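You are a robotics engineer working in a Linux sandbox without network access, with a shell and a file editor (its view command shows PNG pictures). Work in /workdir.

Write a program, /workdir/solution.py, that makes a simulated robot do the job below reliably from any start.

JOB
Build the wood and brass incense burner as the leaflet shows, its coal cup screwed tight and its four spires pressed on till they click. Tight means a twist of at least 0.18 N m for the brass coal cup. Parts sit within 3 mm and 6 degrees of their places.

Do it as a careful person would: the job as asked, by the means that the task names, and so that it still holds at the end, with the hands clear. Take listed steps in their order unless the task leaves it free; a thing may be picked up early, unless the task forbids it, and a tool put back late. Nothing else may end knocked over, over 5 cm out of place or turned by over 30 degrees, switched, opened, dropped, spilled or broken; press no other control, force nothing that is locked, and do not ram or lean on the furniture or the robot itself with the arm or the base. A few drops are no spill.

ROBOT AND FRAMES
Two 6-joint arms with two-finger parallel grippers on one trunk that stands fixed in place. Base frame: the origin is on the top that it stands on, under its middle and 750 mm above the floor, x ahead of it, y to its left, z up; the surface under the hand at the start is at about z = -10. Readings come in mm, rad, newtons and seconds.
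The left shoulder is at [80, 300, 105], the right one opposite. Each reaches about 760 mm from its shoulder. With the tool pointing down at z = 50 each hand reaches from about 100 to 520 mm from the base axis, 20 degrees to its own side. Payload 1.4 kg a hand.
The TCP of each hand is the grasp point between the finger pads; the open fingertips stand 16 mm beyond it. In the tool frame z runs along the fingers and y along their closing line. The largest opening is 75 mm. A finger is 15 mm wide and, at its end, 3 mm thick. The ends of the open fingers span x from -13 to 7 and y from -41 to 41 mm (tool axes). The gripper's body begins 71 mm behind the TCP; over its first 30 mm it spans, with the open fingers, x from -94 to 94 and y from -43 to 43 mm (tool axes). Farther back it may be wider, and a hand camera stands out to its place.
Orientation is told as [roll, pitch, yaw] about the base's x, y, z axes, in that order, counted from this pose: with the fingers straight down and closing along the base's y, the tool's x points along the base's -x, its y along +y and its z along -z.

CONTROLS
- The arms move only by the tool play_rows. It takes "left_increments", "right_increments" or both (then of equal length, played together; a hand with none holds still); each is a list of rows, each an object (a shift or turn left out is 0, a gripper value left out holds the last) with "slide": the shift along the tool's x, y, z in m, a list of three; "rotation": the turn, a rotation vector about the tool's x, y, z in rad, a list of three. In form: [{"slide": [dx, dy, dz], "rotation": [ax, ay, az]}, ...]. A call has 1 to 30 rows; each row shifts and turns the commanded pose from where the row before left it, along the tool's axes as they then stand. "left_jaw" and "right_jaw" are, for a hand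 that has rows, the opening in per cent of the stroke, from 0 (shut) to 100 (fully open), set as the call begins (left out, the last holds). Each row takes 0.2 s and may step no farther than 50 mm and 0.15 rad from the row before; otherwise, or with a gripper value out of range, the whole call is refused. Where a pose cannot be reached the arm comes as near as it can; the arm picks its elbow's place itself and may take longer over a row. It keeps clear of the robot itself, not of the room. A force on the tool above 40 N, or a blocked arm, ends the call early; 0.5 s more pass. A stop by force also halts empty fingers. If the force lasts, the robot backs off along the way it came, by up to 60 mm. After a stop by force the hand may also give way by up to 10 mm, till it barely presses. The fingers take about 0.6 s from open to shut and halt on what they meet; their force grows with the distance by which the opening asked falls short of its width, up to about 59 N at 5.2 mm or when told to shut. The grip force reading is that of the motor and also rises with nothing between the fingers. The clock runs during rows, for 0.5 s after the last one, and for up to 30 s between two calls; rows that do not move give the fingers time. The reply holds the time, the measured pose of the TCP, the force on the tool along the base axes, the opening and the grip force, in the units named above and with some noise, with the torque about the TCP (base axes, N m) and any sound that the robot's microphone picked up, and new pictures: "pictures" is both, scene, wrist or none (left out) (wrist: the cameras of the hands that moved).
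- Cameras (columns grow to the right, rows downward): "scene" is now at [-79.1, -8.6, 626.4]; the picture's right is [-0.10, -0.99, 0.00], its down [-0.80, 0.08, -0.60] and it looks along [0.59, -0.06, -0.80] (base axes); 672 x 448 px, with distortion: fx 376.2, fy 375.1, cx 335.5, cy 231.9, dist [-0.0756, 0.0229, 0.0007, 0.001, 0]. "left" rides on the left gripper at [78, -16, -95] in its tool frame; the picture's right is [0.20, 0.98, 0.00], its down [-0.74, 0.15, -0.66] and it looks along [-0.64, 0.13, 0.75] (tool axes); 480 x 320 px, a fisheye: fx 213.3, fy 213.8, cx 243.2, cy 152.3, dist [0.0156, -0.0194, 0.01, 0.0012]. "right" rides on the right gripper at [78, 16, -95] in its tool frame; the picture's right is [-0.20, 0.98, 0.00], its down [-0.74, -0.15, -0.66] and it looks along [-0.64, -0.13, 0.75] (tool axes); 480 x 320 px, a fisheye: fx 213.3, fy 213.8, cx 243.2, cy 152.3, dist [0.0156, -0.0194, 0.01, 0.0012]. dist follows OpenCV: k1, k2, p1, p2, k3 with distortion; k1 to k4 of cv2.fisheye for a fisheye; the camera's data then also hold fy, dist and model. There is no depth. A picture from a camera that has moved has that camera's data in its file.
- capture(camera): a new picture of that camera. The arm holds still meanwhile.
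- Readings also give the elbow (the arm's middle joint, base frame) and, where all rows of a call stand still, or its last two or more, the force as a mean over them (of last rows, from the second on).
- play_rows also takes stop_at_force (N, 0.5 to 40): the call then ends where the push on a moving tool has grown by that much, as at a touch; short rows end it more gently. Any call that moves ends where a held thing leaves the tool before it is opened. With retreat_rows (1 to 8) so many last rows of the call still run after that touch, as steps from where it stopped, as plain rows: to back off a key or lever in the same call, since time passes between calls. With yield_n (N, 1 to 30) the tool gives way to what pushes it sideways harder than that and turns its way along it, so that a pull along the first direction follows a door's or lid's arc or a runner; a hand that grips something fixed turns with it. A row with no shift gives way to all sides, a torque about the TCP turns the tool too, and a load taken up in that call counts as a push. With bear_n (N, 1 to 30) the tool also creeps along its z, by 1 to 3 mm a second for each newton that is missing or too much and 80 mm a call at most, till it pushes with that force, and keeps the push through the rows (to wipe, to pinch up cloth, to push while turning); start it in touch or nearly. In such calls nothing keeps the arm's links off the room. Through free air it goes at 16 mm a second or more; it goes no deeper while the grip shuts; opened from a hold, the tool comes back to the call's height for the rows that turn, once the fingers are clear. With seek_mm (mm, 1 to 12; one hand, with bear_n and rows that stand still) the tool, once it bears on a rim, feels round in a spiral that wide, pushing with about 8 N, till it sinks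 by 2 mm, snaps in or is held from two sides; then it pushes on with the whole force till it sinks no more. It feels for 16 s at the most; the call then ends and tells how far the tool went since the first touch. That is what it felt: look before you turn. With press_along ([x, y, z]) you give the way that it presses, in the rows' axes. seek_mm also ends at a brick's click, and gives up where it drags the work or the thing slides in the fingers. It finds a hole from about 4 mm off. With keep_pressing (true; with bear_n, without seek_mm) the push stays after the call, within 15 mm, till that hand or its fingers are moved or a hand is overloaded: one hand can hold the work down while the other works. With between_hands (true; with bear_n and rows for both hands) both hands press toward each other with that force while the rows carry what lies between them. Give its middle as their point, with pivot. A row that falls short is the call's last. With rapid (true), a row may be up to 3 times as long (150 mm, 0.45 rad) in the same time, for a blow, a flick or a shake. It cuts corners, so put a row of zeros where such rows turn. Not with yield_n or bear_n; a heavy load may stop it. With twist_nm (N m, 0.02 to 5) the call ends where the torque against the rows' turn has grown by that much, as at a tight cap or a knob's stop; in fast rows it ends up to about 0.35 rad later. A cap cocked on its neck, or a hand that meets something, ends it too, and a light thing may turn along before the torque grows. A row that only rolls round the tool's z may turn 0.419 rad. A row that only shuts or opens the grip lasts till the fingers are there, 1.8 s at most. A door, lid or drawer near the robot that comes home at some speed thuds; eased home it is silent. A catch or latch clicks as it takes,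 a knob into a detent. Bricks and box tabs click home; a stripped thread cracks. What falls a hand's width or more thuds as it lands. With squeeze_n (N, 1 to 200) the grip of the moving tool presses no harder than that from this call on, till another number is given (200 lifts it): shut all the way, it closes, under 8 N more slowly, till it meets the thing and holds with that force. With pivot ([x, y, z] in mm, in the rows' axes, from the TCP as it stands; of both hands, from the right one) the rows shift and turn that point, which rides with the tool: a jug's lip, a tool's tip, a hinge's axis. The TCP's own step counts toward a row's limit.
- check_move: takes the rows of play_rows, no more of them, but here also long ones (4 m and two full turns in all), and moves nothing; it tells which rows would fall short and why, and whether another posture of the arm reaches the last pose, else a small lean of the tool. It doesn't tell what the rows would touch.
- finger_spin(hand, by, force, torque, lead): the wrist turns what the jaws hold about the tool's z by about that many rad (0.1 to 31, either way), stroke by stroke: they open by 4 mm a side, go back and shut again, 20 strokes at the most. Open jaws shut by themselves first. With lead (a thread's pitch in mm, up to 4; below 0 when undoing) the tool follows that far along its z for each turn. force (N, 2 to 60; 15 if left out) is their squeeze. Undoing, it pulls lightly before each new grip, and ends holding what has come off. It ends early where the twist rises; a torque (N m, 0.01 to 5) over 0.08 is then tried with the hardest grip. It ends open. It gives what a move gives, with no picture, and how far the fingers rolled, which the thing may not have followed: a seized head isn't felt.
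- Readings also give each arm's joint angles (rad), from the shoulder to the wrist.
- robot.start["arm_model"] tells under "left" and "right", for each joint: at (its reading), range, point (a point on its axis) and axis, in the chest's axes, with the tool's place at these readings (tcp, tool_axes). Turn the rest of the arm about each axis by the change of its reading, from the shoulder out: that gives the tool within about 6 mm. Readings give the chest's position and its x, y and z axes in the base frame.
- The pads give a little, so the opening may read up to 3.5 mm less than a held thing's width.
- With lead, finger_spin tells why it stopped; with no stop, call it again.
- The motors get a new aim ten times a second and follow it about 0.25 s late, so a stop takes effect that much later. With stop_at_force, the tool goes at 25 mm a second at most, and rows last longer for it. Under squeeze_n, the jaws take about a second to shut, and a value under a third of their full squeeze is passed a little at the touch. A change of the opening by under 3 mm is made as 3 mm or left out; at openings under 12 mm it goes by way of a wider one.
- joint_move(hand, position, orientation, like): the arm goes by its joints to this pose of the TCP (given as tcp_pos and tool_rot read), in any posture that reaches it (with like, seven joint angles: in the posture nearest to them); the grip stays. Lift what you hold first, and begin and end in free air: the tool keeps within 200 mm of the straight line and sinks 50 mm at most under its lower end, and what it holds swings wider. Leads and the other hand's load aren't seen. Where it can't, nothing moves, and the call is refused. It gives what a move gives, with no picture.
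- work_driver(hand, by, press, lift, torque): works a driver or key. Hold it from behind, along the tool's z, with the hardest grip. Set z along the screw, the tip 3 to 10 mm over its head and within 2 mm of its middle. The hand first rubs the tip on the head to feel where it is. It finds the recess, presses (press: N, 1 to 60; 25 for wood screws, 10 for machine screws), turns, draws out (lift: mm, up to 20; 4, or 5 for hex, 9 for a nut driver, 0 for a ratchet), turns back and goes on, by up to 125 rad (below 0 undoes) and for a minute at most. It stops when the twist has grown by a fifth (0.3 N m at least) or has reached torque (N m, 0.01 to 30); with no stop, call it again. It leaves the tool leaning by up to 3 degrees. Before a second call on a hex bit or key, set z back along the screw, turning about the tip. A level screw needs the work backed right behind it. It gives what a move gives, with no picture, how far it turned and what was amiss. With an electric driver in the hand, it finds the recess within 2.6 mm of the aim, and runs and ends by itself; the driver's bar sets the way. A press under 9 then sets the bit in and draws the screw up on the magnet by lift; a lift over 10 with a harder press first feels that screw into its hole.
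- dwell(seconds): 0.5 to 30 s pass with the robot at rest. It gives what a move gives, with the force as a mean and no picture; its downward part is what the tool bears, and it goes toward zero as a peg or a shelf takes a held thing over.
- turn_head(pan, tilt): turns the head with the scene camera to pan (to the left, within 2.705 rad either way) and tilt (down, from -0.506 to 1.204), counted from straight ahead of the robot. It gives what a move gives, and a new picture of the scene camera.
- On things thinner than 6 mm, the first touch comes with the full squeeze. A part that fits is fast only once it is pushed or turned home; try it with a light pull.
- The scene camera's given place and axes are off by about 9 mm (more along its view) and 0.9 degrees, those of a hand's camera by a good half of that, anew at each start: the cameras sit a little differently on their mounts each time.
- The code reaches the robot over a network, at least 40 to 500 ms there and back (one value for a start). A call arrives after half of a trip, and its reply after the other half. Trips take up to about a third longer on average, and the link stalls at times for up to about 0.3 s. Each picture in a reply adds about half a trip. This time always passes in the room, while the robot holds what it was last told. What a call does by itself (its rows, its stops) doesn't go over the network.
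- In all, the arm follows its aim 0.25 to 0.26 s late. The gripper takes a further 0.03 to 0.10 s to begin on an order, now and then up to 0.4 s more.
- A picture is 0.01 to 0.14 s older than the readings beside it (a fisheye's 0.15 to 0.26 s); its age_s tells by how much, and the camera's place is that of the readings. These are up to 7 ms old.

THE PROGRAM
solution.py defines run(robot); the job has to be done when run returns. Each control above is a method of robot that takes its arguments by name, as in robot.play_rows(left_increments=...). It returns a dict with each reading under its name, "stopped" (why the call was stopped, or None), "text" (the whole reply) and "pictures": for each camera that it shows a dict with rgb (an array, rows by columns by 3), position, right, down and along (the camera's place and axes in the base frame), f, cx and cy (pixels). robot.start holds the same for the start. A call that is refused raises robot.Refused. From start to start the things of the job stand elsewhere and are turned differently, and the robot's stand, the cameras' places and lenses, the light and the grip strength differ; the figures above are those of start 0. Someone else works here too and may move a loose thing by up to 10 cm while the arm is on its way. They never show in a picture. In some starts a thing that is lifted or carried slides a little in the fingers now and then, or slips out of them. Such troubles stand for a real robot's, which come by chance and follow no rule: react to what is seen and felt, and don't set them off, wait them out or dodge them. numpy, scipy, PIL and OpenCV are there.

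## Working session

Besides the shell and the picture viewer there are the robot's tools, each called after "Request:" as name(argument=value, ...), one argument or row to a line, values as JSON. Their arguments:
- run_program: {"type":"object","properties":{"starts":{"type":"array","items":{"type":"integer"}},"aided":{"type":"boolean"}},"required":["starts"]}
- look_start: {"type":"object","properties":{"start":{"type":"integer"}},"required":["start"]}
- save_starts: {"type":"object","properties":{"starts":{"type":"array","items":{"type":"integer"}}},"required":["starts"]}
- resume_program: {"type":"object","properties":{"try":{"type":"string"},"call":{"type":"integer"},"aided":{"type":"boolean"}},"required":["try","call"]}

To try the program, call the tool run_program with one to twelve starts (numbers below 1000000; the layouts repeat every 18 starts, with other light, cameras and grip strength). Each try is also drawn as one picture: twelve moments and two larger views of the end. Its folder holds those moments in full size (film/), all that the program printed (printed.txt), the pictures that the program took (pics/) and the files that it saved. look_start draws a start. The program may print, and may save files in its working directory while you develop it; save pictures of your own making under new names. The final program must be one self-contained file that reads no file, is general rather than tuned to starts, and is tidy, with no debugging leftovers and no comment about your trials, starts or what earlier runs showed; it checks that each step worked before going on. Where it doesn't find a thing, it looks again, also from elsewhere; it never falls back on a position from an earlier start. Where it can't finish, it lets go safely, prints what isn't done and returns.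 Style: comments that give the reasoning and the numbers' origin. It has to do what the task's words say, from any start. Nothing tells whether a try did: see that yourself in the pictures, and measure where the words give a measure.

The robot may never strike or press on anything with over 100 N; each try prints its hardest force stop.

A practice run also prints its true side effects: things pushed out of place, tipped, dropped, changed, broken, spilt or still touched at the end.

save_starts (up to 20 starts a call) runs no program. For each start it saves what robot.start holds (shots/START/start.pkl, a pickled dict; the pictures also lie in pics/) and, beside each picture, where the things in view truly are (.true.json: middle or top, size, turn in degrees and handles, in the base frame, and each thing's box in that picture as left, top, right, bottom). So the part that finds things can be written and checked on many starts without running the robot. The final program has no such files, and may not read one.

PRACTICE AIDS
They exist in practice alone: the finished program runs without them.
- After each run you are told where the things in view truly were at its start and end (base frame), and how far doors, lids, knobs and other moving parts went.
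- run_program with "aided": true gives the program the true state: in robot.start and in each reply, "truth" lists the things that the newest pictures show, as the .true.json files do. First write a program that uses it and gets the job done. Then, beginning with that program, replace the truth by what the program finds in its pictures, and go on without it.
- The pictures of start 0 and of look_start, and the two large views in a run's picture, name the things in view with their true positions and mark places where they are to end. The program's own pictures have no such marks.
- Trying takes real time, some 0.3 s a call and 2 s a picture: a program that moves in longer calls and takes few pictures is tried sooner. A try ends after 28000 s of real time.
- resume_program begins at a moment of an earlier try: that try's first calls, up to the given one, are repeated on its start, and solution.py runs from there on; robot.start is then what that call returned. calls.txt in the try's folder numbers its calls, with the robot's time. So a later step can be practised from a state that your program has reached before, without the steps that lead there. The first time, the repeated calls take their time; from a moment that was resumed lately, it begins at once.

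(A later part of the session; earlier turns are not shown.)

View /workdir/v/a.png

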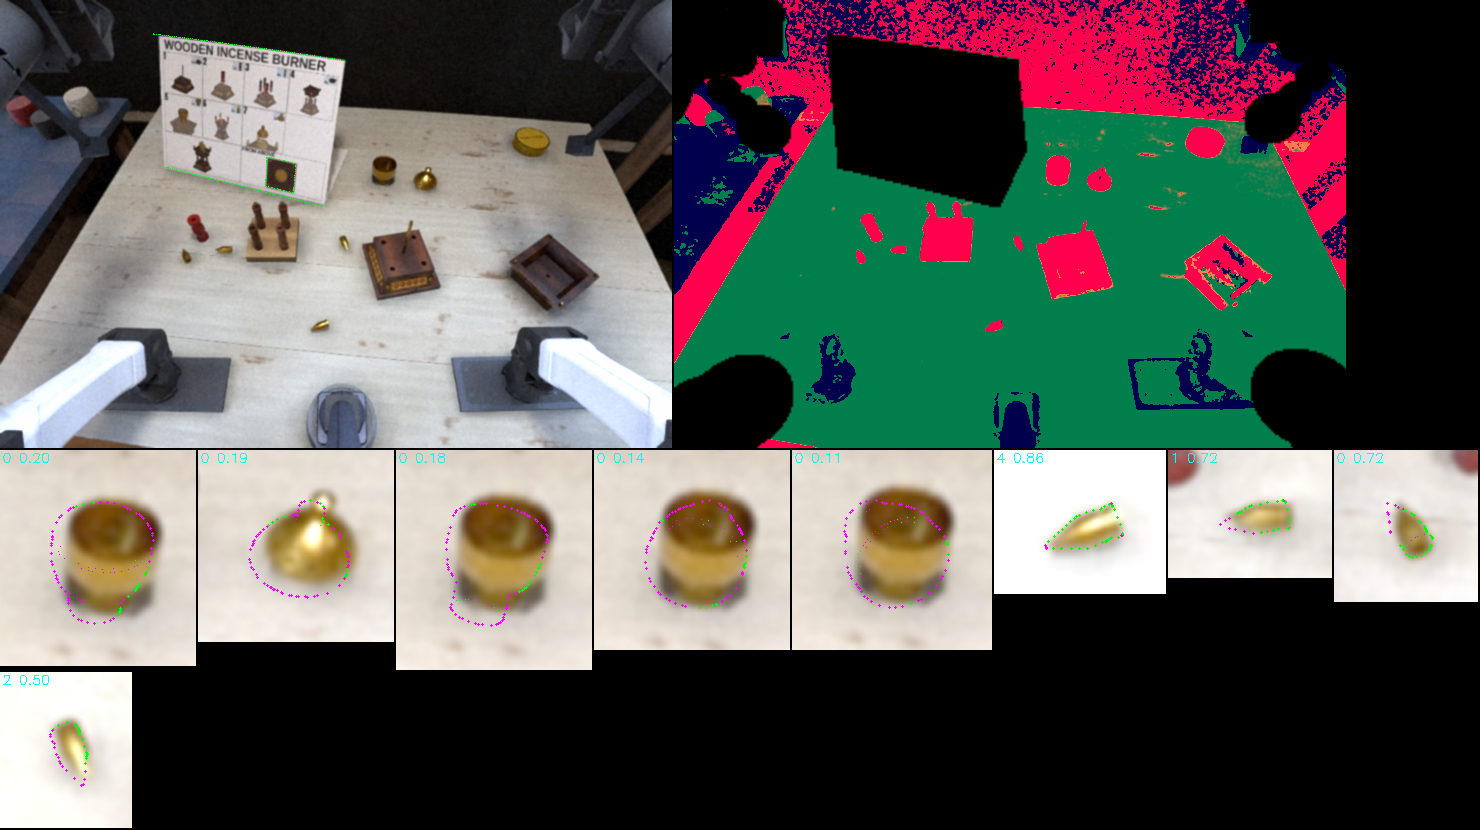

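```bash
cd /workdir && wc -l src/*.py dev/*.py dev/*.sh && cat src/a_geometry.py src/b_shapes.py
```

```text
   121 src/a_geometry.py
   199 src/b_shapes.py
   129 src/c_parts.py
   245 src/d_vision.py
   154 src/e_arm.py
   198 src/f_belief.py
   109 src/g_hand.py
   196 src/h_world.py
   149 src/i_search.py
   133 src/j_plan.py
   104 src/k_survey.py
   327 src/l_job.py
    52 dev/cal.py
    24 dev/cal_fing.py
    55 dev/cal_fing2.py
    41 dev/cal_foot.py
    23 dev/cal_head.py
    49 dev/cal_parts.py
    14 dev/cm.py
    24 dev/colstat.py
    12 dev/drift.py
    16 dev/e1.py
    29 dev/e2.py
    48 dev/e3.py
    42 dev/e4.py
    48 dev/e5.py
    26 dev/e6.py
    52 dev/e7.py
     6 dev/ed.py
    29 dev/err.py
    63 dev/fitlib.py
    15 dev/j.py
     6 dev/k.py
    11 dev/lagl.py
    67 dev/lib0.py
    22 dev/link0.py
     2 dev/m1.py
    18 dev/m2.py
     2 dev/m3.py
    14 dev/m4.py
     4 dev/m5.py
    15 dev/mont.py
     8 dev/off.py
     7 dev/ov.py
    14 dev/park.py
    14 dev/plot.py
    17 dev/show.py
    14 dev/st.py
    41 dev/tdet.py
    33 dev/tplan.py
    11 dev/tq.py
   108 dev/wrap.py
     3 dev/lg.sh
     2 dev/mk.sh
     3 dev/rs.sh
    18 dev/sm.sh
  3186 total
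import collections
import contextlib
import functools
import itertools

import cv2
import numpy as np
from scipy import ndimage
from scipy.linalg import block_diag
from scipy.spatial import ConvexHull
from scipy.spatial.transform import Rotation

# --------------------------------------------------------------------------------------
# Poses are 4 x 4 matrices in mm, alone or in stacks. A small motion is six numbers:
# a shift and a rotation vector.
# --------------------------------------------------------------------------------------

UP = np.array([0.0, 0.0, 1.0])
DOWN = np.diag([-1.0, 1.0, -1.0])  # the tool's axes at roll = pitch = yaw = 0
DEG = np.pi / 180
X, Y, Z = range(3)


def turn(axis, angle):
    """The rotation matrices about X, Y or Z."""
    result = np.tile(np.eye(3), np.shape(angle) + (1, 1))
    i, j = (axis + 1) % 3, (axis + 2) % 3
    result[..., i, i] = result[..., j, j] = np.cos(angle)
    result[..., j, i], result[..., i, j] = np.sin(angle), -np.sin(angle)
    return result


def rot(vector):
    return cv2.Rodrigues(np.array(vector, float))[0]


def rotvec(matrix):
    return Rotation.from_matrix(matrix).as_rotvec()


def norm(v):
    return np.sqrt(np.square(v).sum(-1))


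def unit(v):
    return np.asarray(v, float) / np.maximum(norm(v), 1e-9)[..., None]


def wrap(angle, period=2 * np.pi):
    return (angle + period / 2) % period - period / 2


def swing(a, b):
    """The shortest turn that takes the direction a to b, as a rotation vector."""
    axis = np.cross(a, b)
    return unit(axis) * np.arctan2(norm(axis), np.dot(a, b))


def pose(place=(0, 0, 0), axes=np.eye(3)):
    stack = np.broadcast_shapes(np.shape(place)[:-1], np.shape(axes)[:-2])
    result = np.tile(np.eye(4), stack + (1, 1))
    result[..., :3, :3], result[..., :3, 3] = axes, place
    return result


def inverse(frame):
    return np.linalg.inv(frame)


def apply(frame, points):
    points = np.asarray(points, float)
    if points.ndim == 1:
        return frame[..., :3, :3] @ points + frame[..., :3, 3]
    return points @ np.swapaxes(frame[..., :3, :3], -1, -2) + frame[..., None, :3, 3]


def shifted(frame, shift):
    return pose(frame[..., :3, 3] + shift, frame[..., :3, :3])


def spun(frame, angle):
    """The pose turned about its own z."""
    return frame @ pose(axes=turn(Z, angle))


def about(point, axes):
    """The motion that turns by a rotation matrix about a point."""
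    return pose(point - axes @ point, axes)


def nudged(frame, motion):
    """The pose after a small motion along its own axes."""
    return frame @ pose(motion[:3], rot(motion[3:]))


def motion(start, end):
    """The small motion that nudges one pose into another."""
    step = inverse(start) @ end
    return np.r_[step[:3, 3], rotvec(step[:3, :3])]


def adjoint(frame):
    """The matrix that restates a small motion of a pose about the origin of its parent."""
    axes = frame[:3, :3]
    return np.block([[axes, np.cross(frame[:3, 3], axes.T).T], [0 * axes, axes]])


def bearing(vector):
    return np.arctan2(vector[..., 1], vector[..., 0])


def lean(frame):
    """The angle between a pose's z and that of its parent."""
    return np.arccos(np.clip(frame[..., 2, 2], -1, 1))


def between(a, b, share):
    axes = a[:3, :3] @ rot(share * motion(a, b)[3:])
    return pose(a[:3, 3] + share * (b[:3, 3] - a[:3, 3]), axes)


# --------------------------------------------------------------------------------------
# Shapes. Every part is made of round or square bodies, each given by its profile.
# --------------------------------------------------------------------------------------

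TABLE, WOOD, BRASS, RED, BEECH, FINGER, HOLE, PAINT, ROOM = range(9)
# Usual colours of these materials as shares of the lit table's red, green and blue.
COLOURS = np.array([[0.85, 0.85, 0.85], [0.42, 0.25, 0.21], [0.62, 0.47, 0.14],
                    [0.60, 0.15, 0.17], [0.85, 0.68, 0.48], [0.22, 0.24, 0.28],
                    [0.10, 0.06, 0.05], [0.65, 0.47, 0.18], [0.12, 0.12, 0.12]])
DARK = 0.25  # even in the hand's shadow the table is brighter than this
NEAR = 90  # mm; what is farther from the middle of an arm's link is no obstacle to it
CORNERS = np.array([[1.0, 1.0], [-1.0, 1.0], [-1.0, -1.0], [1.0, -1.0]])


def spaced(length, step):
    """Shares of a line's length, about a step apart and clear of its ends."""
    count = max(1, int(round(length / step)))
    return (np.arange(count) + 0.5) / count


class Body:
    """A closed profile of (half width, height), anticlockwise, swept round or square."""

    def __init__(self, material, profile, square=False, at=(0, 0, 0)):
        self.material, self.square, self.at = material, square, np.array(at, float)
        corners = np.array(profile, float)
        runs = np.roll(corners, -1, 0) - corners
        real = np.maximum(corners[:, 0], corners[:, 0] + runs[:, 0]) > 0  # not on the axis
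        self.start, self.run = corners[real], runs[real]
        self.normal = unit(self.run[:, ::-1] * [1, -1])
        self.step = 3.0 if square else min(2.0, max(0.8, corners[:, 0].max() / 6))
        self.middle = self.at + UP * (corners[:, 1].min() + corners[:, 1].max()) / 2
        self.extent = np.hypot(corners[:, 0].max() * (1.42 if square else 1),
                               np.ptp(corners[:, 1]) / 2) + 0.1
        self.flank = np.array([[*(a + s * d), *d, *n] for a, d, n
                               in zip(self.start, self.run, self.normal) if abs(n[0]) > 0.05
                               for s in spaced(norm(d), self.step)])
        self.creases = np.array(list(self._creases()))
        # Distances from the profile, in half millimetres and out to NEAR, are kept as a table.
        cells = np.round(2 * (corners + [0, NEAR])).astype(np.int32)
        inside = cv2.fillPoly(np.zeros(cells.max(0)[::-1] + 2 * NEAR, np.uint8), [cells], 1)
        self.field = (ndimage.distance_transform_edt(1 - inside)
                      - ndimage.distance_transform_edt(inside)).astype(np.float32) / 2

    def _creases(self):
        """Rows of a point on a sharp edge, its direction, and the two faces' normals."""
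        for (r, z), n, m in zip(self.start, self.normal, np.roll(self.normal, 1, 0)):
            if r == 0:
                continue
            faces = [[0, 1, 0], [n[0], 0, n[1]], [m[0], 0, m[1]]]
            if self.square:
                for side, s in itertools.product(range(4), spaced(2 * r, self.step)):
                    yield np.array([[r, r * (2 * s - 1), z]] + faces) @ turn(Z, side * np.pi / 2)
            else:
                for s in spaced(2 * np.pi * r, self.step):
                    yield np.array([[r, 0, z]] + faces) @ turn(Z, 2 * np.pi * s)
        for side, (r, z, dr, dz, nr, nz) in itertools.product(range(4 * self.square), self.flank):
            yield np.array([[r, r, z], unit([dr, dr, dz]), [nr, 0, nz],
                            [0, nr, nz]]) @ turn(Z, side * np.pi / 2)

    def edges(self, eye):
        """Points and directions of the outline seen from the eye, and of plain creases."""
        eye = eye - self.at
        point, along, one, two = self.creases.transpose(1, 0, 2)
        sees_one, sees_two = ((eye - point) * one).sum(1) > 0, ((eye - point) * two).sum(1) > 0
        keep = (sees_one != sees_two) | (sees_one & ((one * two).sum(1) < 0.5))
        point, along = [point[keep]], [along[keep]]
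        if not self.square:
            r, z, dr, dz, nr, nz = self.flank.T
            cosine = (r - nz * (eye[2] - z) / nr) / max(np.hypot(*eye[:2]), 1e-6)
            keep = abs(cosine) < 1
            for side in (1, -1):
                a = np.arctan2(eye[1], eye[0]) + side * np.arccos(np.clip(cosine, -1, 1))
                point.append(np.c_[r * np.cos(a), r * np.sin(a), z][keep])
                along.append(unit(np.c_[dr * np.cos(a), dr * np.sin(a), dz])[keep])
        return np.vstack(point) + self.at, np.vstack(along)

    def width(self, x, y):
        return np.maximum(abs(x), abs(y)) if self.square else np.hypot(x, y)

    def distance(self, points):
        x, y, z = np.moveaxis(points - self.at, -1, 0)
        rows, columns = self.field.shape
        return self.field[np.clip(2 * (z + NEAR) + 0.5, 0, rows - 1).astype(int),
                          np.minimum(2 * self.width(x, y) + 0.5, columns - 1).astype(int)]

    def trace(self, eye, rays):
        """How far each ray from the eye goes before it meets this body."""
        depth = np.full(len(rays), np.inf)
        near = norm(np.cross(rays, self.middle - eye)) < self.extent
        if not near.any():
            return depth
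        (ex, ey, ez), (x, y, z) = eye - self.at, rays[near].T[:, :, None]
        nr, nz = self.normal.T
        rest = (self.normal * self.start).sum(1) - nz * ez
        with np.errstate(all='ignore'):
            if self.square:
                t = np.array([(rest - nr * e) / (nr * d + nz * z)
                              for e, d in ((ex, x), (-ex, -x), (ey, y), (-ey, -y))])
            else:
                a = nr ** 2 * (x * x + y * y) - (nz * z) ** 2
                b = nr ** 2 * (ex * x + ey * y) + rest * nz * z
                root = np.sqrt(np.maximum(b * b - a * (nr ** 2 * (ex * ex + ey * ey) - rest ** 2), 0))
                t = np.array([(-b - root) / a, (-b + root) / a])
            dr = self.width(ex + t * x, ey + t * y) - self.start[:, 0]
            dz = ez + t * z - self.start[:, 1]
            share = (dr * self.run[:, 0] + dz * self.run[:, 1]) / norm(self.run) ** 2
            met = (abs(dr * nr + dz * nz) < 0.01) & (share >= 0) & (share <= 1) & (t > 0)
        depth[near] = np.where(met, t, np.inf).min((0, 2))
        return depth


class Shape:
    """Bodies, and marks (closed polygons such as painted panels) on their faces."""

    def __init__(self, bodies, marks=()):
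        self.bodies = bodies
        rows = [[*(a + s * (b - a)), *unit(b - a), *polygon.mean(0), outside, inside]
                for polygon, inside, outside in marks
                for a, b in zip(polygon, np.roll(polygon, -1, 0)) for s in spaced(norm(b - a), 3)]
        self.marks = np.array(rows).reshape(-1, 11)


def ring(radius, x, y, z, count=16):
    a = 2 * np.pi * np.arange(count) / count
    return np.c_[x + radius * np.cos(a), y + radius * np.sin(a), np.full(count, z)]


def panels(half_width, height, slope, half_size, pitch, diamond):
    """The painted panels on four sloping sides, each with a row of five red diamonds."""
    tips = diamond * np.array([[1, 0], [0, 1], [-1, 0], [0, -1]])
    flat = [(CORNERS * half_size, PAINT, WOOD)] + [(tips + [i * pitch, 0], RED, PAINT)
                                                   for i in range(-2, 3)]
    face = pose([half_width, 0, height], turn(Y, slope))
    return [(apply(pose(axes=turn(Z, side * np.pi / 2)) @ face, polygon @ np.eye(3)[1:]), *paints)
            for side in range(4) for polygon, *paints in flat]


class Block:
    """A convex body between two cross-sections."""

    def __init__(self, material, first, second, capped):
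        corners = np.vstack([first, second])
        self.material, self.middle = material, corners.mean(0)
        self.extent = norm(corners - self.middle).max()
        self.planes = np.unique(ConvexHull(corners).equations.round(6), axis=0)
        lines = list(zip(first, second)) + list(zip(first, np.roll(first, 1, 0))) * capped
        self.lines = np.array([[a + s * (b - a), unit(b - a)] for a, b in lines
                               for s in spaced(norm(b - a), 1.5)])

    def edges(self, eye):
        normals, offsets = self.planes[:, :3], self.planes[:, 3]
        on = abs(self.lines[:, 0] @ normals.T + offsets) < 0.01
        facing = normals @ eye + offsets > 0
        outline = self.lines[(on & facing).any(1) & (on & ~facing).any(1)]
        return outline[:, 0], outline[:, 1]

    def distance(self, points):
        return (points @ self.planes[:, :3].T + self.planes[:, 3]).max(-1)

    def trace(self, eye, rays):
        slope = rays @ self.planes[:, :3].T + 1e-12
        t = -(self.planes[:, :3] @ eye + self.planes[:, 3]) / slope
        enter, leave = np.where(slope < 0, t, 0).max(1), np.where(slope > 0, t, np.inf).min(1)
        return np.where(enter < leave, enter, np.inf)


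# A finger's cross-sections from the tip back, fitted to the hand cameras' pictures:
# z, rear x, front x, and the inner and outer y counted from the pad.
FINGER_SECTIONS = [(16, -5.6, 5.3, 0.15, 2.75), (3.9, -16.6, 5.3, 0.15, 5.0),
                   (-11, -30.5, 5.3, 1.0, 7.65), (-42, -58.5, 5.6, 2.9, 20.4),
                   (-66, -80, 6, 3, 26)]


@functools.lru_cache(None)
def fingers(opening, pieces=4):
    blocks = []
    for side in (1, -1):
        cuts = [np.array([[x, side * (opening / 2 + y), z] for x, y in
                          ((rear, inner), (front, inner), (front, outer), (rear, outer))])
                for z, rear, front, inner, outer in FINGER_SECTIONS]
        blocks += [Block(FINGER, cuts[i], cuts[i + 1], i == 0) for i in range(pieces)]
    return Shape(blocks)


class Balls:
    """Balls that stand in for an arm where it hides things."""

    material = FINGER

    def __init__(self, middles, radii):
        self.middles, self.radii = middles, radii

    def trace(self, eye, rays):
        ahead = rays @ (self.middles - eye).T
        inside = self.radii ** 2 + ahead ** 2 - norm(self.middles - eye) ** 2
        return np.where((inside > 0) & (ahead > 0), ahead, np.inf).min(1)
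```

```bash
cd /workdir && cat src/c_parts.py src/d_vision.py
```

```text
# --------------------------------------------------------------------------------------
# The parts. Their profiles were fitted to close pictures, to about 0.3 mm. A part's origin
# is the middle of its lower end, and its z points up when it is in its place.
# --------------------------------------------------------------------------------------

FOOT_TOP, ROD_TOP = 53.4, 150.6
TENON, SHAFT = 11.0, 64.0  # a pillar's ends, and its length between them (the spindle's too)
HEAD_FLOOR, HEAD_RIM, PIN = 22.0, 48.0, 8.5
CUP_RIM, DOME_LIP = 54.0, 4.0
THREAD, PITCH = 4.0, 1.0  # how far the cup is screwed down, and how far with each turn
WALL_SLOPE = np.arctan2(60 - 46.1, HEAD_RIM - HEAD_FLOOR)  # of the head's outer faces
SPINS = np.arange(0, 360, 15) * DEG


def mirrored(half, length):
    return half + [(r, length - z) for r, z in half[::-1]]


def grip(point, depth, tilt, axes=np.eye(3)):
    """The tool with a point at some depth between its pads, and its camera side tilted down."""
    return pose(point, axes @ turn(Y, -tilt * DEG) @ DOWN) @ pose([1, 0, -depth])


class Kind:
    """A kind of thing. The first of its bodies is the main one."""

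    def __init__(self, name, bodies, marks=()):
        self.name, self.shape, self.body = name, Shape(bodies, marks), bodies[0]


class Part(Kind):
    """A kind of round or square thing.

    rests: the leans, in degrees, in which it can lie on the table, the usual one first;
    width: between the pads when it is held; hold: the height on it that the pads take;
    depth: how far beyond the TCP that is; tilts: the tool's, in degrees, the best first;
    travel: how far it sinks from where it first meets its peg or hole to its seat;
    weight: in newtons."""

    def __init__(self, name, bodies, marks=(), rests=(0,), width=0, hold=0, depth=0, tilts=(),
                 travel=0, weight=0.3):
        super().__init__(name, bodies, marks)
        self.rests, self.width, self.hold, self.depth = rests, width, hold, depth
        self.travel, self.weight = travel, weight
        self.radius, self.height = self.body.start.max(0)
        self.reversal = pose(UP * self.height, DOWN)  # turns it end for end
        self.spins = SPINS[::6] if self.body.square else SPINS
        self.grips = [(grip(UP * hold, depth, tilt), abs(tilt - tilts[0]) / 40) for tilt in tilts]
        # A few points on its edges, about a centimetre apart, stand for it when it is carried.
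        points = np.vstack([body.creases[:, 0] + body.at for body in bodies])
        cells = points // min(self.radius, 15)
        self.skin = points[np.unique(cells, axis=0, return_index=True)[1]]

    def resting(self, rest, headings):
        """Its poses on a level face, with its middle over that face's origin."""
        sine, cosine = np.sin(rest * DEG), np.cos(rest * DEG)
        place = [-sine * self.height / 2, 0, (self.body.start @ [sine, -cosine]).max()]
        return pose(axes=turn(Z, headings)) @ pose(place, turn(Y, rest * DEG))


FOOT = Part('foot',
            [Body(WOOD, [(0, 0), (62, 0), (62, 10.9), (57.4, 10.9), (43.7, 40), (46, 41),
                         (46, FOOT_TOP), (0, FOOT_TOP)], square=True),
             Body(BRASS, [(0, FOOT_TOP), (2.8, FOOT_TOP), (2.8, ROD_TOP - 1.5), (1.6, ROD_TOP),
                          (0, ROD_TOP)])],
            [(ring(4.6, *corner * 30, FOOT_TOP), HOLE, WOOD) for corner in CORNERS]
            + panels(51.4, 25.5, -25.3 * DEG, (35, 9), 13, 6))
HOLDER = Part('pillar holder', [Body(BEECH, [(0, 0), (50, 0), (50, 20), (0, 20)], square=True)])
TIN = Part('tin of polish', [Body(BRASS, [(0, 0), (43.5, 0), (43.5, 28), (0, 28)])])
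SPINDLE = Part('spindle',
               [Body(RED, mirrored([(0, 0), (12.7, 0), (12.7, 7.7), (7.9, 14), (11.4, 23),
                                    (12.2, 29)], SHAFT))],
               [(ring(4, 0, 0, SHAFT), HOLE, RED)],
               rests=(0, 90), width=26, hold=60, depth=5, tilts=(30, 20, 10, 40, 50, 60),
               travel=ROD_TOP - FOOT_TOP)
PILLAR = Part('pillar',
              [Body(WOOD, mirrored([(0, 0), (3.1, 0), (4.3, 1.5), (4.3, TENON), (8.7, TENON),
                                    (8.7, 18.5), (8.2, 24.2), (6.4, 27.2), (8.1, 40)],
                                   SHAFT + 2 * TENON))],
              rests=(90,), width=18, hold=70, depth=5, tilts=(32, 22, 10, 42, 52, 62),
              travel=TENON)
HEAD = Part('head',
            [Body(WOOD, [(0, 0), (46.1, 0), (46.1, 21.7), (60, HEAD_RIM), (45.1, HEAD_RIM),
                         (36, HEAD_FLOOR), (0, HEAD_FLOOR)], square=True)]
            + [Body(BRASS, [(0, 0), (2.3, 0), (2.3, PIN - 1), (1.4, PIN), (0, PIN)],
                    at=(*corner * 53, HEAD_RIM)) for corner in CORNERS],
            [(ring(3.7, 0, 0, HEAD_FLOOR), HOLE, WOOD)] + panels(53.3, 35, WALL_SLOPE, (38.5, 9.3), 13.8, 6.2),
            width=13.5, weight=1.8, travel=ROD_TOP - FOOT_TOP - SHAFT)
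CUP = Part('coal cup',
           [Body(BRASS, [(0, 0), (15.2, 0), (15.2, 15.6), (23.8, 25.4), (27.4, 37.6),
                         (27.6, CUP_RIM), (25, CUP_RIM), (24.5, 38), (15, 23), (0, 23)])],
           rests=(0, 71), width=55, weight=1.5, hold=46, depth=6, tilts=(28, 18, 5, 38, 48, 58),
           travel=HEAD.travel - HEAD_FLOOR)
SPIRE = Part('spire',
             [Body(BRASS, [(0, 0), (7.3, 0), (7.3, 2.7), (6.5, 5), (7.3, 7.5), (7.2, 16.7),
                           (4.6, 23.2), (1, 33), (0, 33)])],
             [(ring(3.2, 0, 0, 0)[::-1], HOLE, BRASS)],
             rests=(90, 0), width=14.5, hold=13, depth=10, tilts=(32, 20, 5, 42), travel=PIN)
DOME = Part('dome',
            [Body(BRASS, [(0, 0), (24, 0), (24, DOME_LIP), (28, DOME_LIP), (27.3, 9), (22.8, 18),
                          (17.4, 23.7), (8.3, 30), (7, 34), (7, 45.4), (0, 50.3)])],
            rests=(0, 119), width=14, hold=41, depth=10, tilts=(35, 25, 10, 45, 55),
            travel=DOME_LIP)
# The head is wider than the hand opens, so it is taken by a wall. It would swing till the
# wall's outer face lay flat on a pad, so the tool leans by that slope from the outset.
HEAD.grips = [(grip([0, -49.5, 39.5], 7, tilt, turn(X, WALL_SLOPE) @ turn(Z, side)),
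               abs(tilt - 15) / 40) for tilt in (-10, 2, 15, 28, 40) for side in (0, np.pi)]

# In the leaflet's order: what each kind of part goes on, and its seats there.
SEATS = {SPINDLE: (FOOT, [pose(FOOT_TOP * UP)]),
         PILLAR: (FOOT, [pose([*corner * 30, FOOT_TOP - TENON]) for corner in CORNERS]),
         HEAD: (FOOT, [pose((FOOT_TOP + SHAFT) * UP)]),
         CUP: (HEAD, [pose(HEAD_FLOOR * UP)]),
         SPIRE: (HEAD, [pose([*corner * 53, HEAD_RIM]) for corner in CORNERS]),
         DOME: (CUP, [pose((CUP_RIM - DOME_LIP) * UP)])}
HOLDER_SEATS = [pose([*corner * 26, HOLDER.height - TENON]) for corner in CORNERS]

# The leaflet is an A3 card that leans back on a prop; its x runs to the reader's right.
LEAFLET_FACE = pose([0, -97, 0], turn(X, 63.2 * DEG))
LEAFLET = Kind('leaflet',
               [Block(TABLE, *[np.array([[x, -97, 0], [x, 97, 0], [x, 37, 265]], float)
                               for x in (-210, 210)], False)],
               [(apply(LEAFLET_FACE, (CORNERS * 34 + [102, 49]) @ np.eye(2, 3)), WOOD, TABLE)])
# The middles of its printed pictures, the dark square "from above" first.
LEAFLET_PRINT = apply(LEAFLET_FACE, np.array(
    [[102, 49], [-100, 30], [-100, 71], [-149, 118], [-48, 125], [-149, 203], [-49, 201],
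     [52, 200], [153, 233]]) @ np.eye(2, 3))


# --------------------------------------------------------------------------------------
# Vision: the edges that the shapes should show are matched with those in a picture.
# --------------------------------------------------------------------------------------

class View:
    """A picture with its lens, in colours relative to the lit table."""

    def __init__(self, picture):
        self.focal = np.array([picture['f'], picture.get('fy', picture['f'])])
        self.centre = np.array([picture['cx'], picture['cy']])
        self.fisheye = picture.get('model') == 'fisheye'
        self.dist = np.array(picture.get('dist', np.zeros(5)), float)
        axes = np.array([picture['right'], picture['down'], picture['along']]).T
        self.given = pose(picture['position'], rot(rotvec(axes)))
        rgb = picture['rgb'].astype(np.float32)
        self.size = np.array(rgb.shape[1::-1])
        # The pale table is the largest bright area below the horizon, so it serves as white.
        grid = np.mgrid[:self.size[0]:6, :self.size[1]:6].reshape(2, -1).T
        fall = self.rays(grid) @ self.given[2, :3]
        low = rgb[tuple(grid[fall <= max(-0.2, np.percentile(fall, 20))].T[::-1])]
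        self.white = np.median(low[low.sum(1) >= 0.7 * np.percentile(low.sum(1), 95)], 0)
        self.colour = cv2.GaussianBlur(rgb / np.maximum(self.white, 1), (0, 0), 0.7)
        self.confirmed = set()  # the frames that it has shown to be where they are believed

    def pixels(self, points):
        """Where points, given in the camera's axes, appear."""
        x, y, z = np.moveaxis(points, -1, 0)
        k = self.dist
        if self.fisheye:
            r = np.maximum(np.hypot(x, y), 1e-9)
            a = np.arctan2(r, z)
            scale = a * np.polyval([*k[3::-1], 1], a * a) / r
            return np.stack([x * scale, y * scale], -1) * self.focal + self.centre
        z = np.maximum(z, 0.5 * np.hypot(x, y))  # the polynomial fails far outside the picture
        x, y = x / z, y / z
        r2 = x * x + y * y
        scale = np.polyval([k[4], k[1], k[0], 1], r2)
        return np.stack([x * scale + 2 * k[2] * x * y + k[3] * (r2 + 2 * x * x),
                         y * scale + 2 * k[3] * x * y + k[2] * (r2 + 2 * y * y)],
                        -1) * self.focal + self.centre

    def rays(self, pixels):
        """Unit directions, in the camera's axes, of an array of pixels."""
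        flat = (np.asarray(pixels, float) - self.centre) / self.focal
        if not self.fisheye and len(flat):
            flat = cv2.undistortPoints(flat.reshape(-1, 1, 2), np.eye(3), self.dist)[:, 0]
            return unit(np.c_[flat, np.ones(len(flat))])
        a = bent = np.maximum(norm(flat), 1e-9)
        for _ in range(4):
            a = bent / np.polyval([*self.dist[3::-1], 1], np.minimum(a * a, 2.5))
        return np.c_[flat * (np.sin(a) / bent)[:, None], np.cos(a)]

    def shows(self, pixels, border=3):
        inside = ((pixels > border) & (pixels < self.size - 1 - border)).all(-1)
        if self.fisheye:  # its picture is a disc as wide as the frame
            inside &= norm(pixels - self.centre) < self.size[0] / 2 - 8 - border
        return inside

    def sample(self, pixels):
        where = np.moveaxis(pixels, -1, 0)[::-1]
        return np.stack([ndimage.map_coordinates(self.colour[..., c], where, order=1, mode='nearest')
                         for c in range(3)], -1)


def trace(scene, rays):
    """Depth, material and number of the first thing on each ray.

    A scene is a list of (shape, pose in the camera's frame)."""
    depth = np.full(len(rays), np.inf)
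    material, owner = np.full(len(rays), TABLE), np.full(len(rays), -1)
    for number, (shape, frame) in enumerate(scene):
        eye, local = inverse(frame)[:3, 3], rays @ frame[:3, :3]
        for body in shape.bodies:
            reach = body.trace(eye, local)
            first = reach < depth
            depth[first], material[first], owner[first] = reach[first], body.material, number
    return depth, material, owner


class Outline:
    """The visible edges of the first thing of a scene, with the colour step expected at each."""

    def __init__(self, view, scene):
        self.view = view
        shape, frame = scene[0]
        eye = inverse(frame)[:3, 3]
        # A mark is of no use if it looks thin, or is seen so flatly that the varnish outshines it.
        self.points, self.along, middles = np.split(shape.marks[:, :9], 3, axis=1)
        pixel, across = self.project(frame)
        broad = ((view.pixels(apply(frame, middles)) - pixel) * across).sum(1) > 1.8
        normals = unit(np.cross(self.along, middles - self.points))
        marks = shape.marks[broad & ((normals * unit(eye - middles)).sum(1) > 0.3)]
        found = [(marks[:, :3], marks[:, 3:6])] + [body.edges(eye) for body in shape.bodies]
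        self.points, self.along = map(np.vstack, zip(*found))
        pixel, across = self.project(frame)
        # Blur makes edge points less than two pixels apart say the same.
        cells = np.c_[pixel // 2, np.round(across), norm(apply(frame, self.points)) // 8]
        chosen = np.unique(cells, axis=0, return_index=True)[1]
        chosen = chosen[view.shows(pixel[chosen])]
        # Rays just beside an edge tell whether it is hidden and what lies on its two sides.
        # Those further out tell whether another edge is so near that blur would merge them.
        beside = pixel[chosen] + np.array([-0.3, 0.3, -2.0, 2.0])[:, None, None] * across[chosen]
        depth, material, owner = (a.reshape(4, len(chosen)) for a
                                  in trace(scene, view.rays(beside.reshape(-1, 2))))
        keep = ((depth[:2].max(0) > norm(apply(frame, self.points[chosen])) - 1)
                & (owner[:2] == 0).any(0) & (material[:2] == material[2:]).all(0))
        marked = chosen < len(marks)
        material[:2, marked] = marks[chosen[marked], 9:].T
        self.points, self.along = self.points[chosen[keep]], self.along[chosen[keep]]
        sides, own = material[:2, keep], owner[:2, keep] == 0
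        self.outward = 1.0 * own[0] - own[1]
        # Other edges show only by their shading, which also decides if wood is the darker side.
        self.wooden = (sides == WOOD).any(0)
        self.plain = (sides[0] != sides[1]) & ~(self.wooden & np.isin(sides, (FINGER, RED)).any(0))
        # Behind an edge with nothing known there lies the pale table or the dark room.
        self.open = 1.0 * (sides[1] == TABLE) - (sides[0] == TABLE)
        steps = np.diff(COLOURS[[sides, np.where(sides == TABLE, ROOM, sides)]], axis=1)[:, 0]
        # Brass mirrors light and dark, so only its hue counts.
        self.steps = unit(steps - steps.mean(2, keepdims=True) * (sides == BRASS).any(0)[:, None])

    def project(self, frame):
        pixel = self.view.pixels(apply(frame, self.points))
        along = unit(self.view.pixels(apply(frame, self.points + 0.05 * self.along)) - pixel)
        return pixel, along[:, ::-1] * [1, -1]

    def flow(self, frame):
        """How the edge points' pixels change with a small motion of the thing: n x 2 x 6."""
        pixels = [self.view.pixels(apply(nudged(frame, step), self.points))
                  for step in 1e-4 * np.eye(7, 6)]
        return np.stack(pixels[:6] - pixels[6], -1) / 1e-4

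    def slide(self, frame, spread):
        """The shift in the picture that fits best, given its covariance."""
        pixel, across = self.project(frame)
        reach = int(min(3.5 * np.sqrt(spread.diagonal().max()), 60)) + 1
        smooth = np.pad(cv2.GaussianBlur(self.view.colour, (0, 0), 1.2),
                        [(reach + 4, reach + 4)] * 2 + [(0, 0)], 'edge')
        dx, dy = (cv2.Sobel(smooth, -1, *d) / 8 for d in ((1, 0), (0, 1)))
        dark = smooth[..., 1] < DARK
        chosen = np.flatnonzero(self.plain)
        shifts = np.mgrid[-reach:reach + 1, -reach:reach + 1].T
        score = np.zeros(shifts.shape[:2])
        for i in chosen[::1 + len(chosen) // 120]:
            here, behind = (np.s_[v:v + 2 * reach + 1, u:u + 2 * reach + 1] for u, v in
                            np.round([pixel[i], pixel[i] + 3 * self.open[i] * across[i]]).astype(int) + 4)
            step = np.where(dark[behind][..., None], self.steps[1][i], self.steps[0][i])
            gx, gy = (dx[here] * step).sum(2), (dy[here] * step).sum(2)
            size = np.maximum(gx * across[i, 0] + gy * across[i, 1]
                              - abs(gx * across[i, 1] - gy * across[i, 0]), 0)
            score += size / (size + 0.04)
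        score *= 1 - ((shifts @ inverse(spread)) * shifts).sum(2) / 50
        return shifts.reshape(-1, 2)[score.argmax()]

    def match(self, frame, reach):
        """Find each edge in the picture within reach pixels of where the pose puts it."""
        pixel, self.across = self.project(frame)
        offsets = np.arange(-reach - 3, reach + 3.1, 0.5)
        colours = self.view.sample(pixel[:, None] + offsets[:, None] * self.across[:, None])
        slope = (colours[:, 7:-3] - colours[:, 3:-7]) / 2
        dark = np.where(self.open[:, None] > 0, colours[:, 10:, 1], colours[:, :-10, 1]) < DARK
        step = np.where(dark[..., None], self.steps[1][:, None], self.steps[0][:, None])
        plain = self.plain[:, None] & ~(dark & (self.wooden & (self.open != 0))[:, None])
        size = np.where(plain, (slope * step).sum(2), norm(slope))
        size = np.maximum(size - 0.008, 0)  # grain gives slopes of about this much a pixel
        before, here, after = size[:, :-2], size[:, 1:-1], size[:, 2:]
        offsets = offsets[6:-6]
        peaks = here / (here + 0.05) * ((here >= before) & (here > after))
        best = (np.arange(len(pixel)), (peaks * np.exp(-0.5 * (offsets / reach) ** 2)).argmax(1))
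        bend = np.minimum(before[best] - 2 * here[best] + after[best], -1e-6)
        offset = offsets[best[1]] + np.clip(0.25 * (before[best] - after[best]) / bend, -0.3, 0.3)
        self.found = pixel + offset[:, None] * self.across
        self.strength, self.trust = peaks[best], np.where(plain[:, 1:-1][best], 1, 0.5)

    def misses(self, frame):
        """How far the matched edges lie from where a pose puts them, in pixels."""
        return ((self.view.pixels(apply(frame, self.points)) - self.found) * self.across).sum(1)

    def quality(self, frame):
        """The share of the edges, above all the plain ones, that lie where they belong."""
        self.match(frame, 2)
        met = (abs(self.misses(frame)) < 1) & (self.strength > 0.25 * self.trust)
        return float(np.average(met, weights=self.trust ** 2))


class Fit:
    """The pose in which the first thing of a scene has its edges on those of the picture.

    The spread is the covariance of its pose, as a small motion: first before, then after."""

    def __init__(self, view, scene, spread):
        shape, start = scene[0]
        self.start, self.prior = start, spread
        self.frame, self.spread, self.quality = start, spread, 0.0
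        self.outline = Outline(view, scene)
        if not self.visible():
            return
        flow = self.outline.flow(start)
        doubt = np.sqrt(np.einsum('npi,ij,npj->n', flow, spread, flow).mean())  # in pixels
        if doubt > 1.5 and self.outline.plain.mean() > 0.25:
            mean = flow.mean(0)
            wander = mean @ spread @ mean.T + np.eye(2)
            shift = self.outline.slide(start, wander)
            self.frame = nudged(start, spread @ mean.T @ inverse(wander) @ shift)
        for reach in (6, 4, 3, 2, 2)[0 if doubt > 4 else 2:]:
            self.outline = Outline(view, [(shape, self.frame)] + scene[1:])
            if not self.visible():
                return
            self.outline.match(self.frame, reach)
            self.settle(reach / 4)
        self.quality = self.outline.quality(self.frame)

    def visible(self):
        return np.where(self.outline.plain, 1, 0.25).sum() >= 12

    def shift(self):
        return motion(self.start, self.frame)

    def surprise(self):
        """The square of how many standard deviations the fit lies from where it began."""
        return self.shift() @ inverse(self.prior) @ self.shift()

    def evidence(self, spread):
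        """The log likelihood of the edges found, but for a constant, had this been the spread."""
        pull = inverse(self.spread) @ self.shift()
        known = inverse(self.spread) - inverse(self.prior) + inverse(spread)
        return (pull @ inverse(known) @ pull - np.linalg.slogdet(known @ spread)[1]) / 2

    def settle(self, tolerance):
        """Least squares that let stray edges go. A seventh unknown is how much blur and
        glare swell the whole outline (0.2 px); an edge point counts as good to 0.45 px."""
        outline = self.outline
        slopes = np.c_[np.einsum('np,npi->ni', outline.across, outline.flow(self.frame)),
                       outline.outward]
        weights = outline.trust * (outline.strength / 0.45) ** 2
        prior, swell = np.eye(7) / 0.2 ** 2, 0.0
        prior[:6, :6] = inverse(self.prior)
        for _ in range(4):
            misses = outline.misses(self.frame) + swell * outline.outward
            weighted = slopes.T * weights / (1 + (misses / tolerance) ** 2) ** 2
            after = inverse(weighted @ slopes + prior)
            step = -after @ (weighted @ misses + prior @ np.r_[self.shift(), swell])
            self.frame, swell = nudged(self.frame, step[:6]), swell + step[6]
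        self.spread = after[:6, :6]
```

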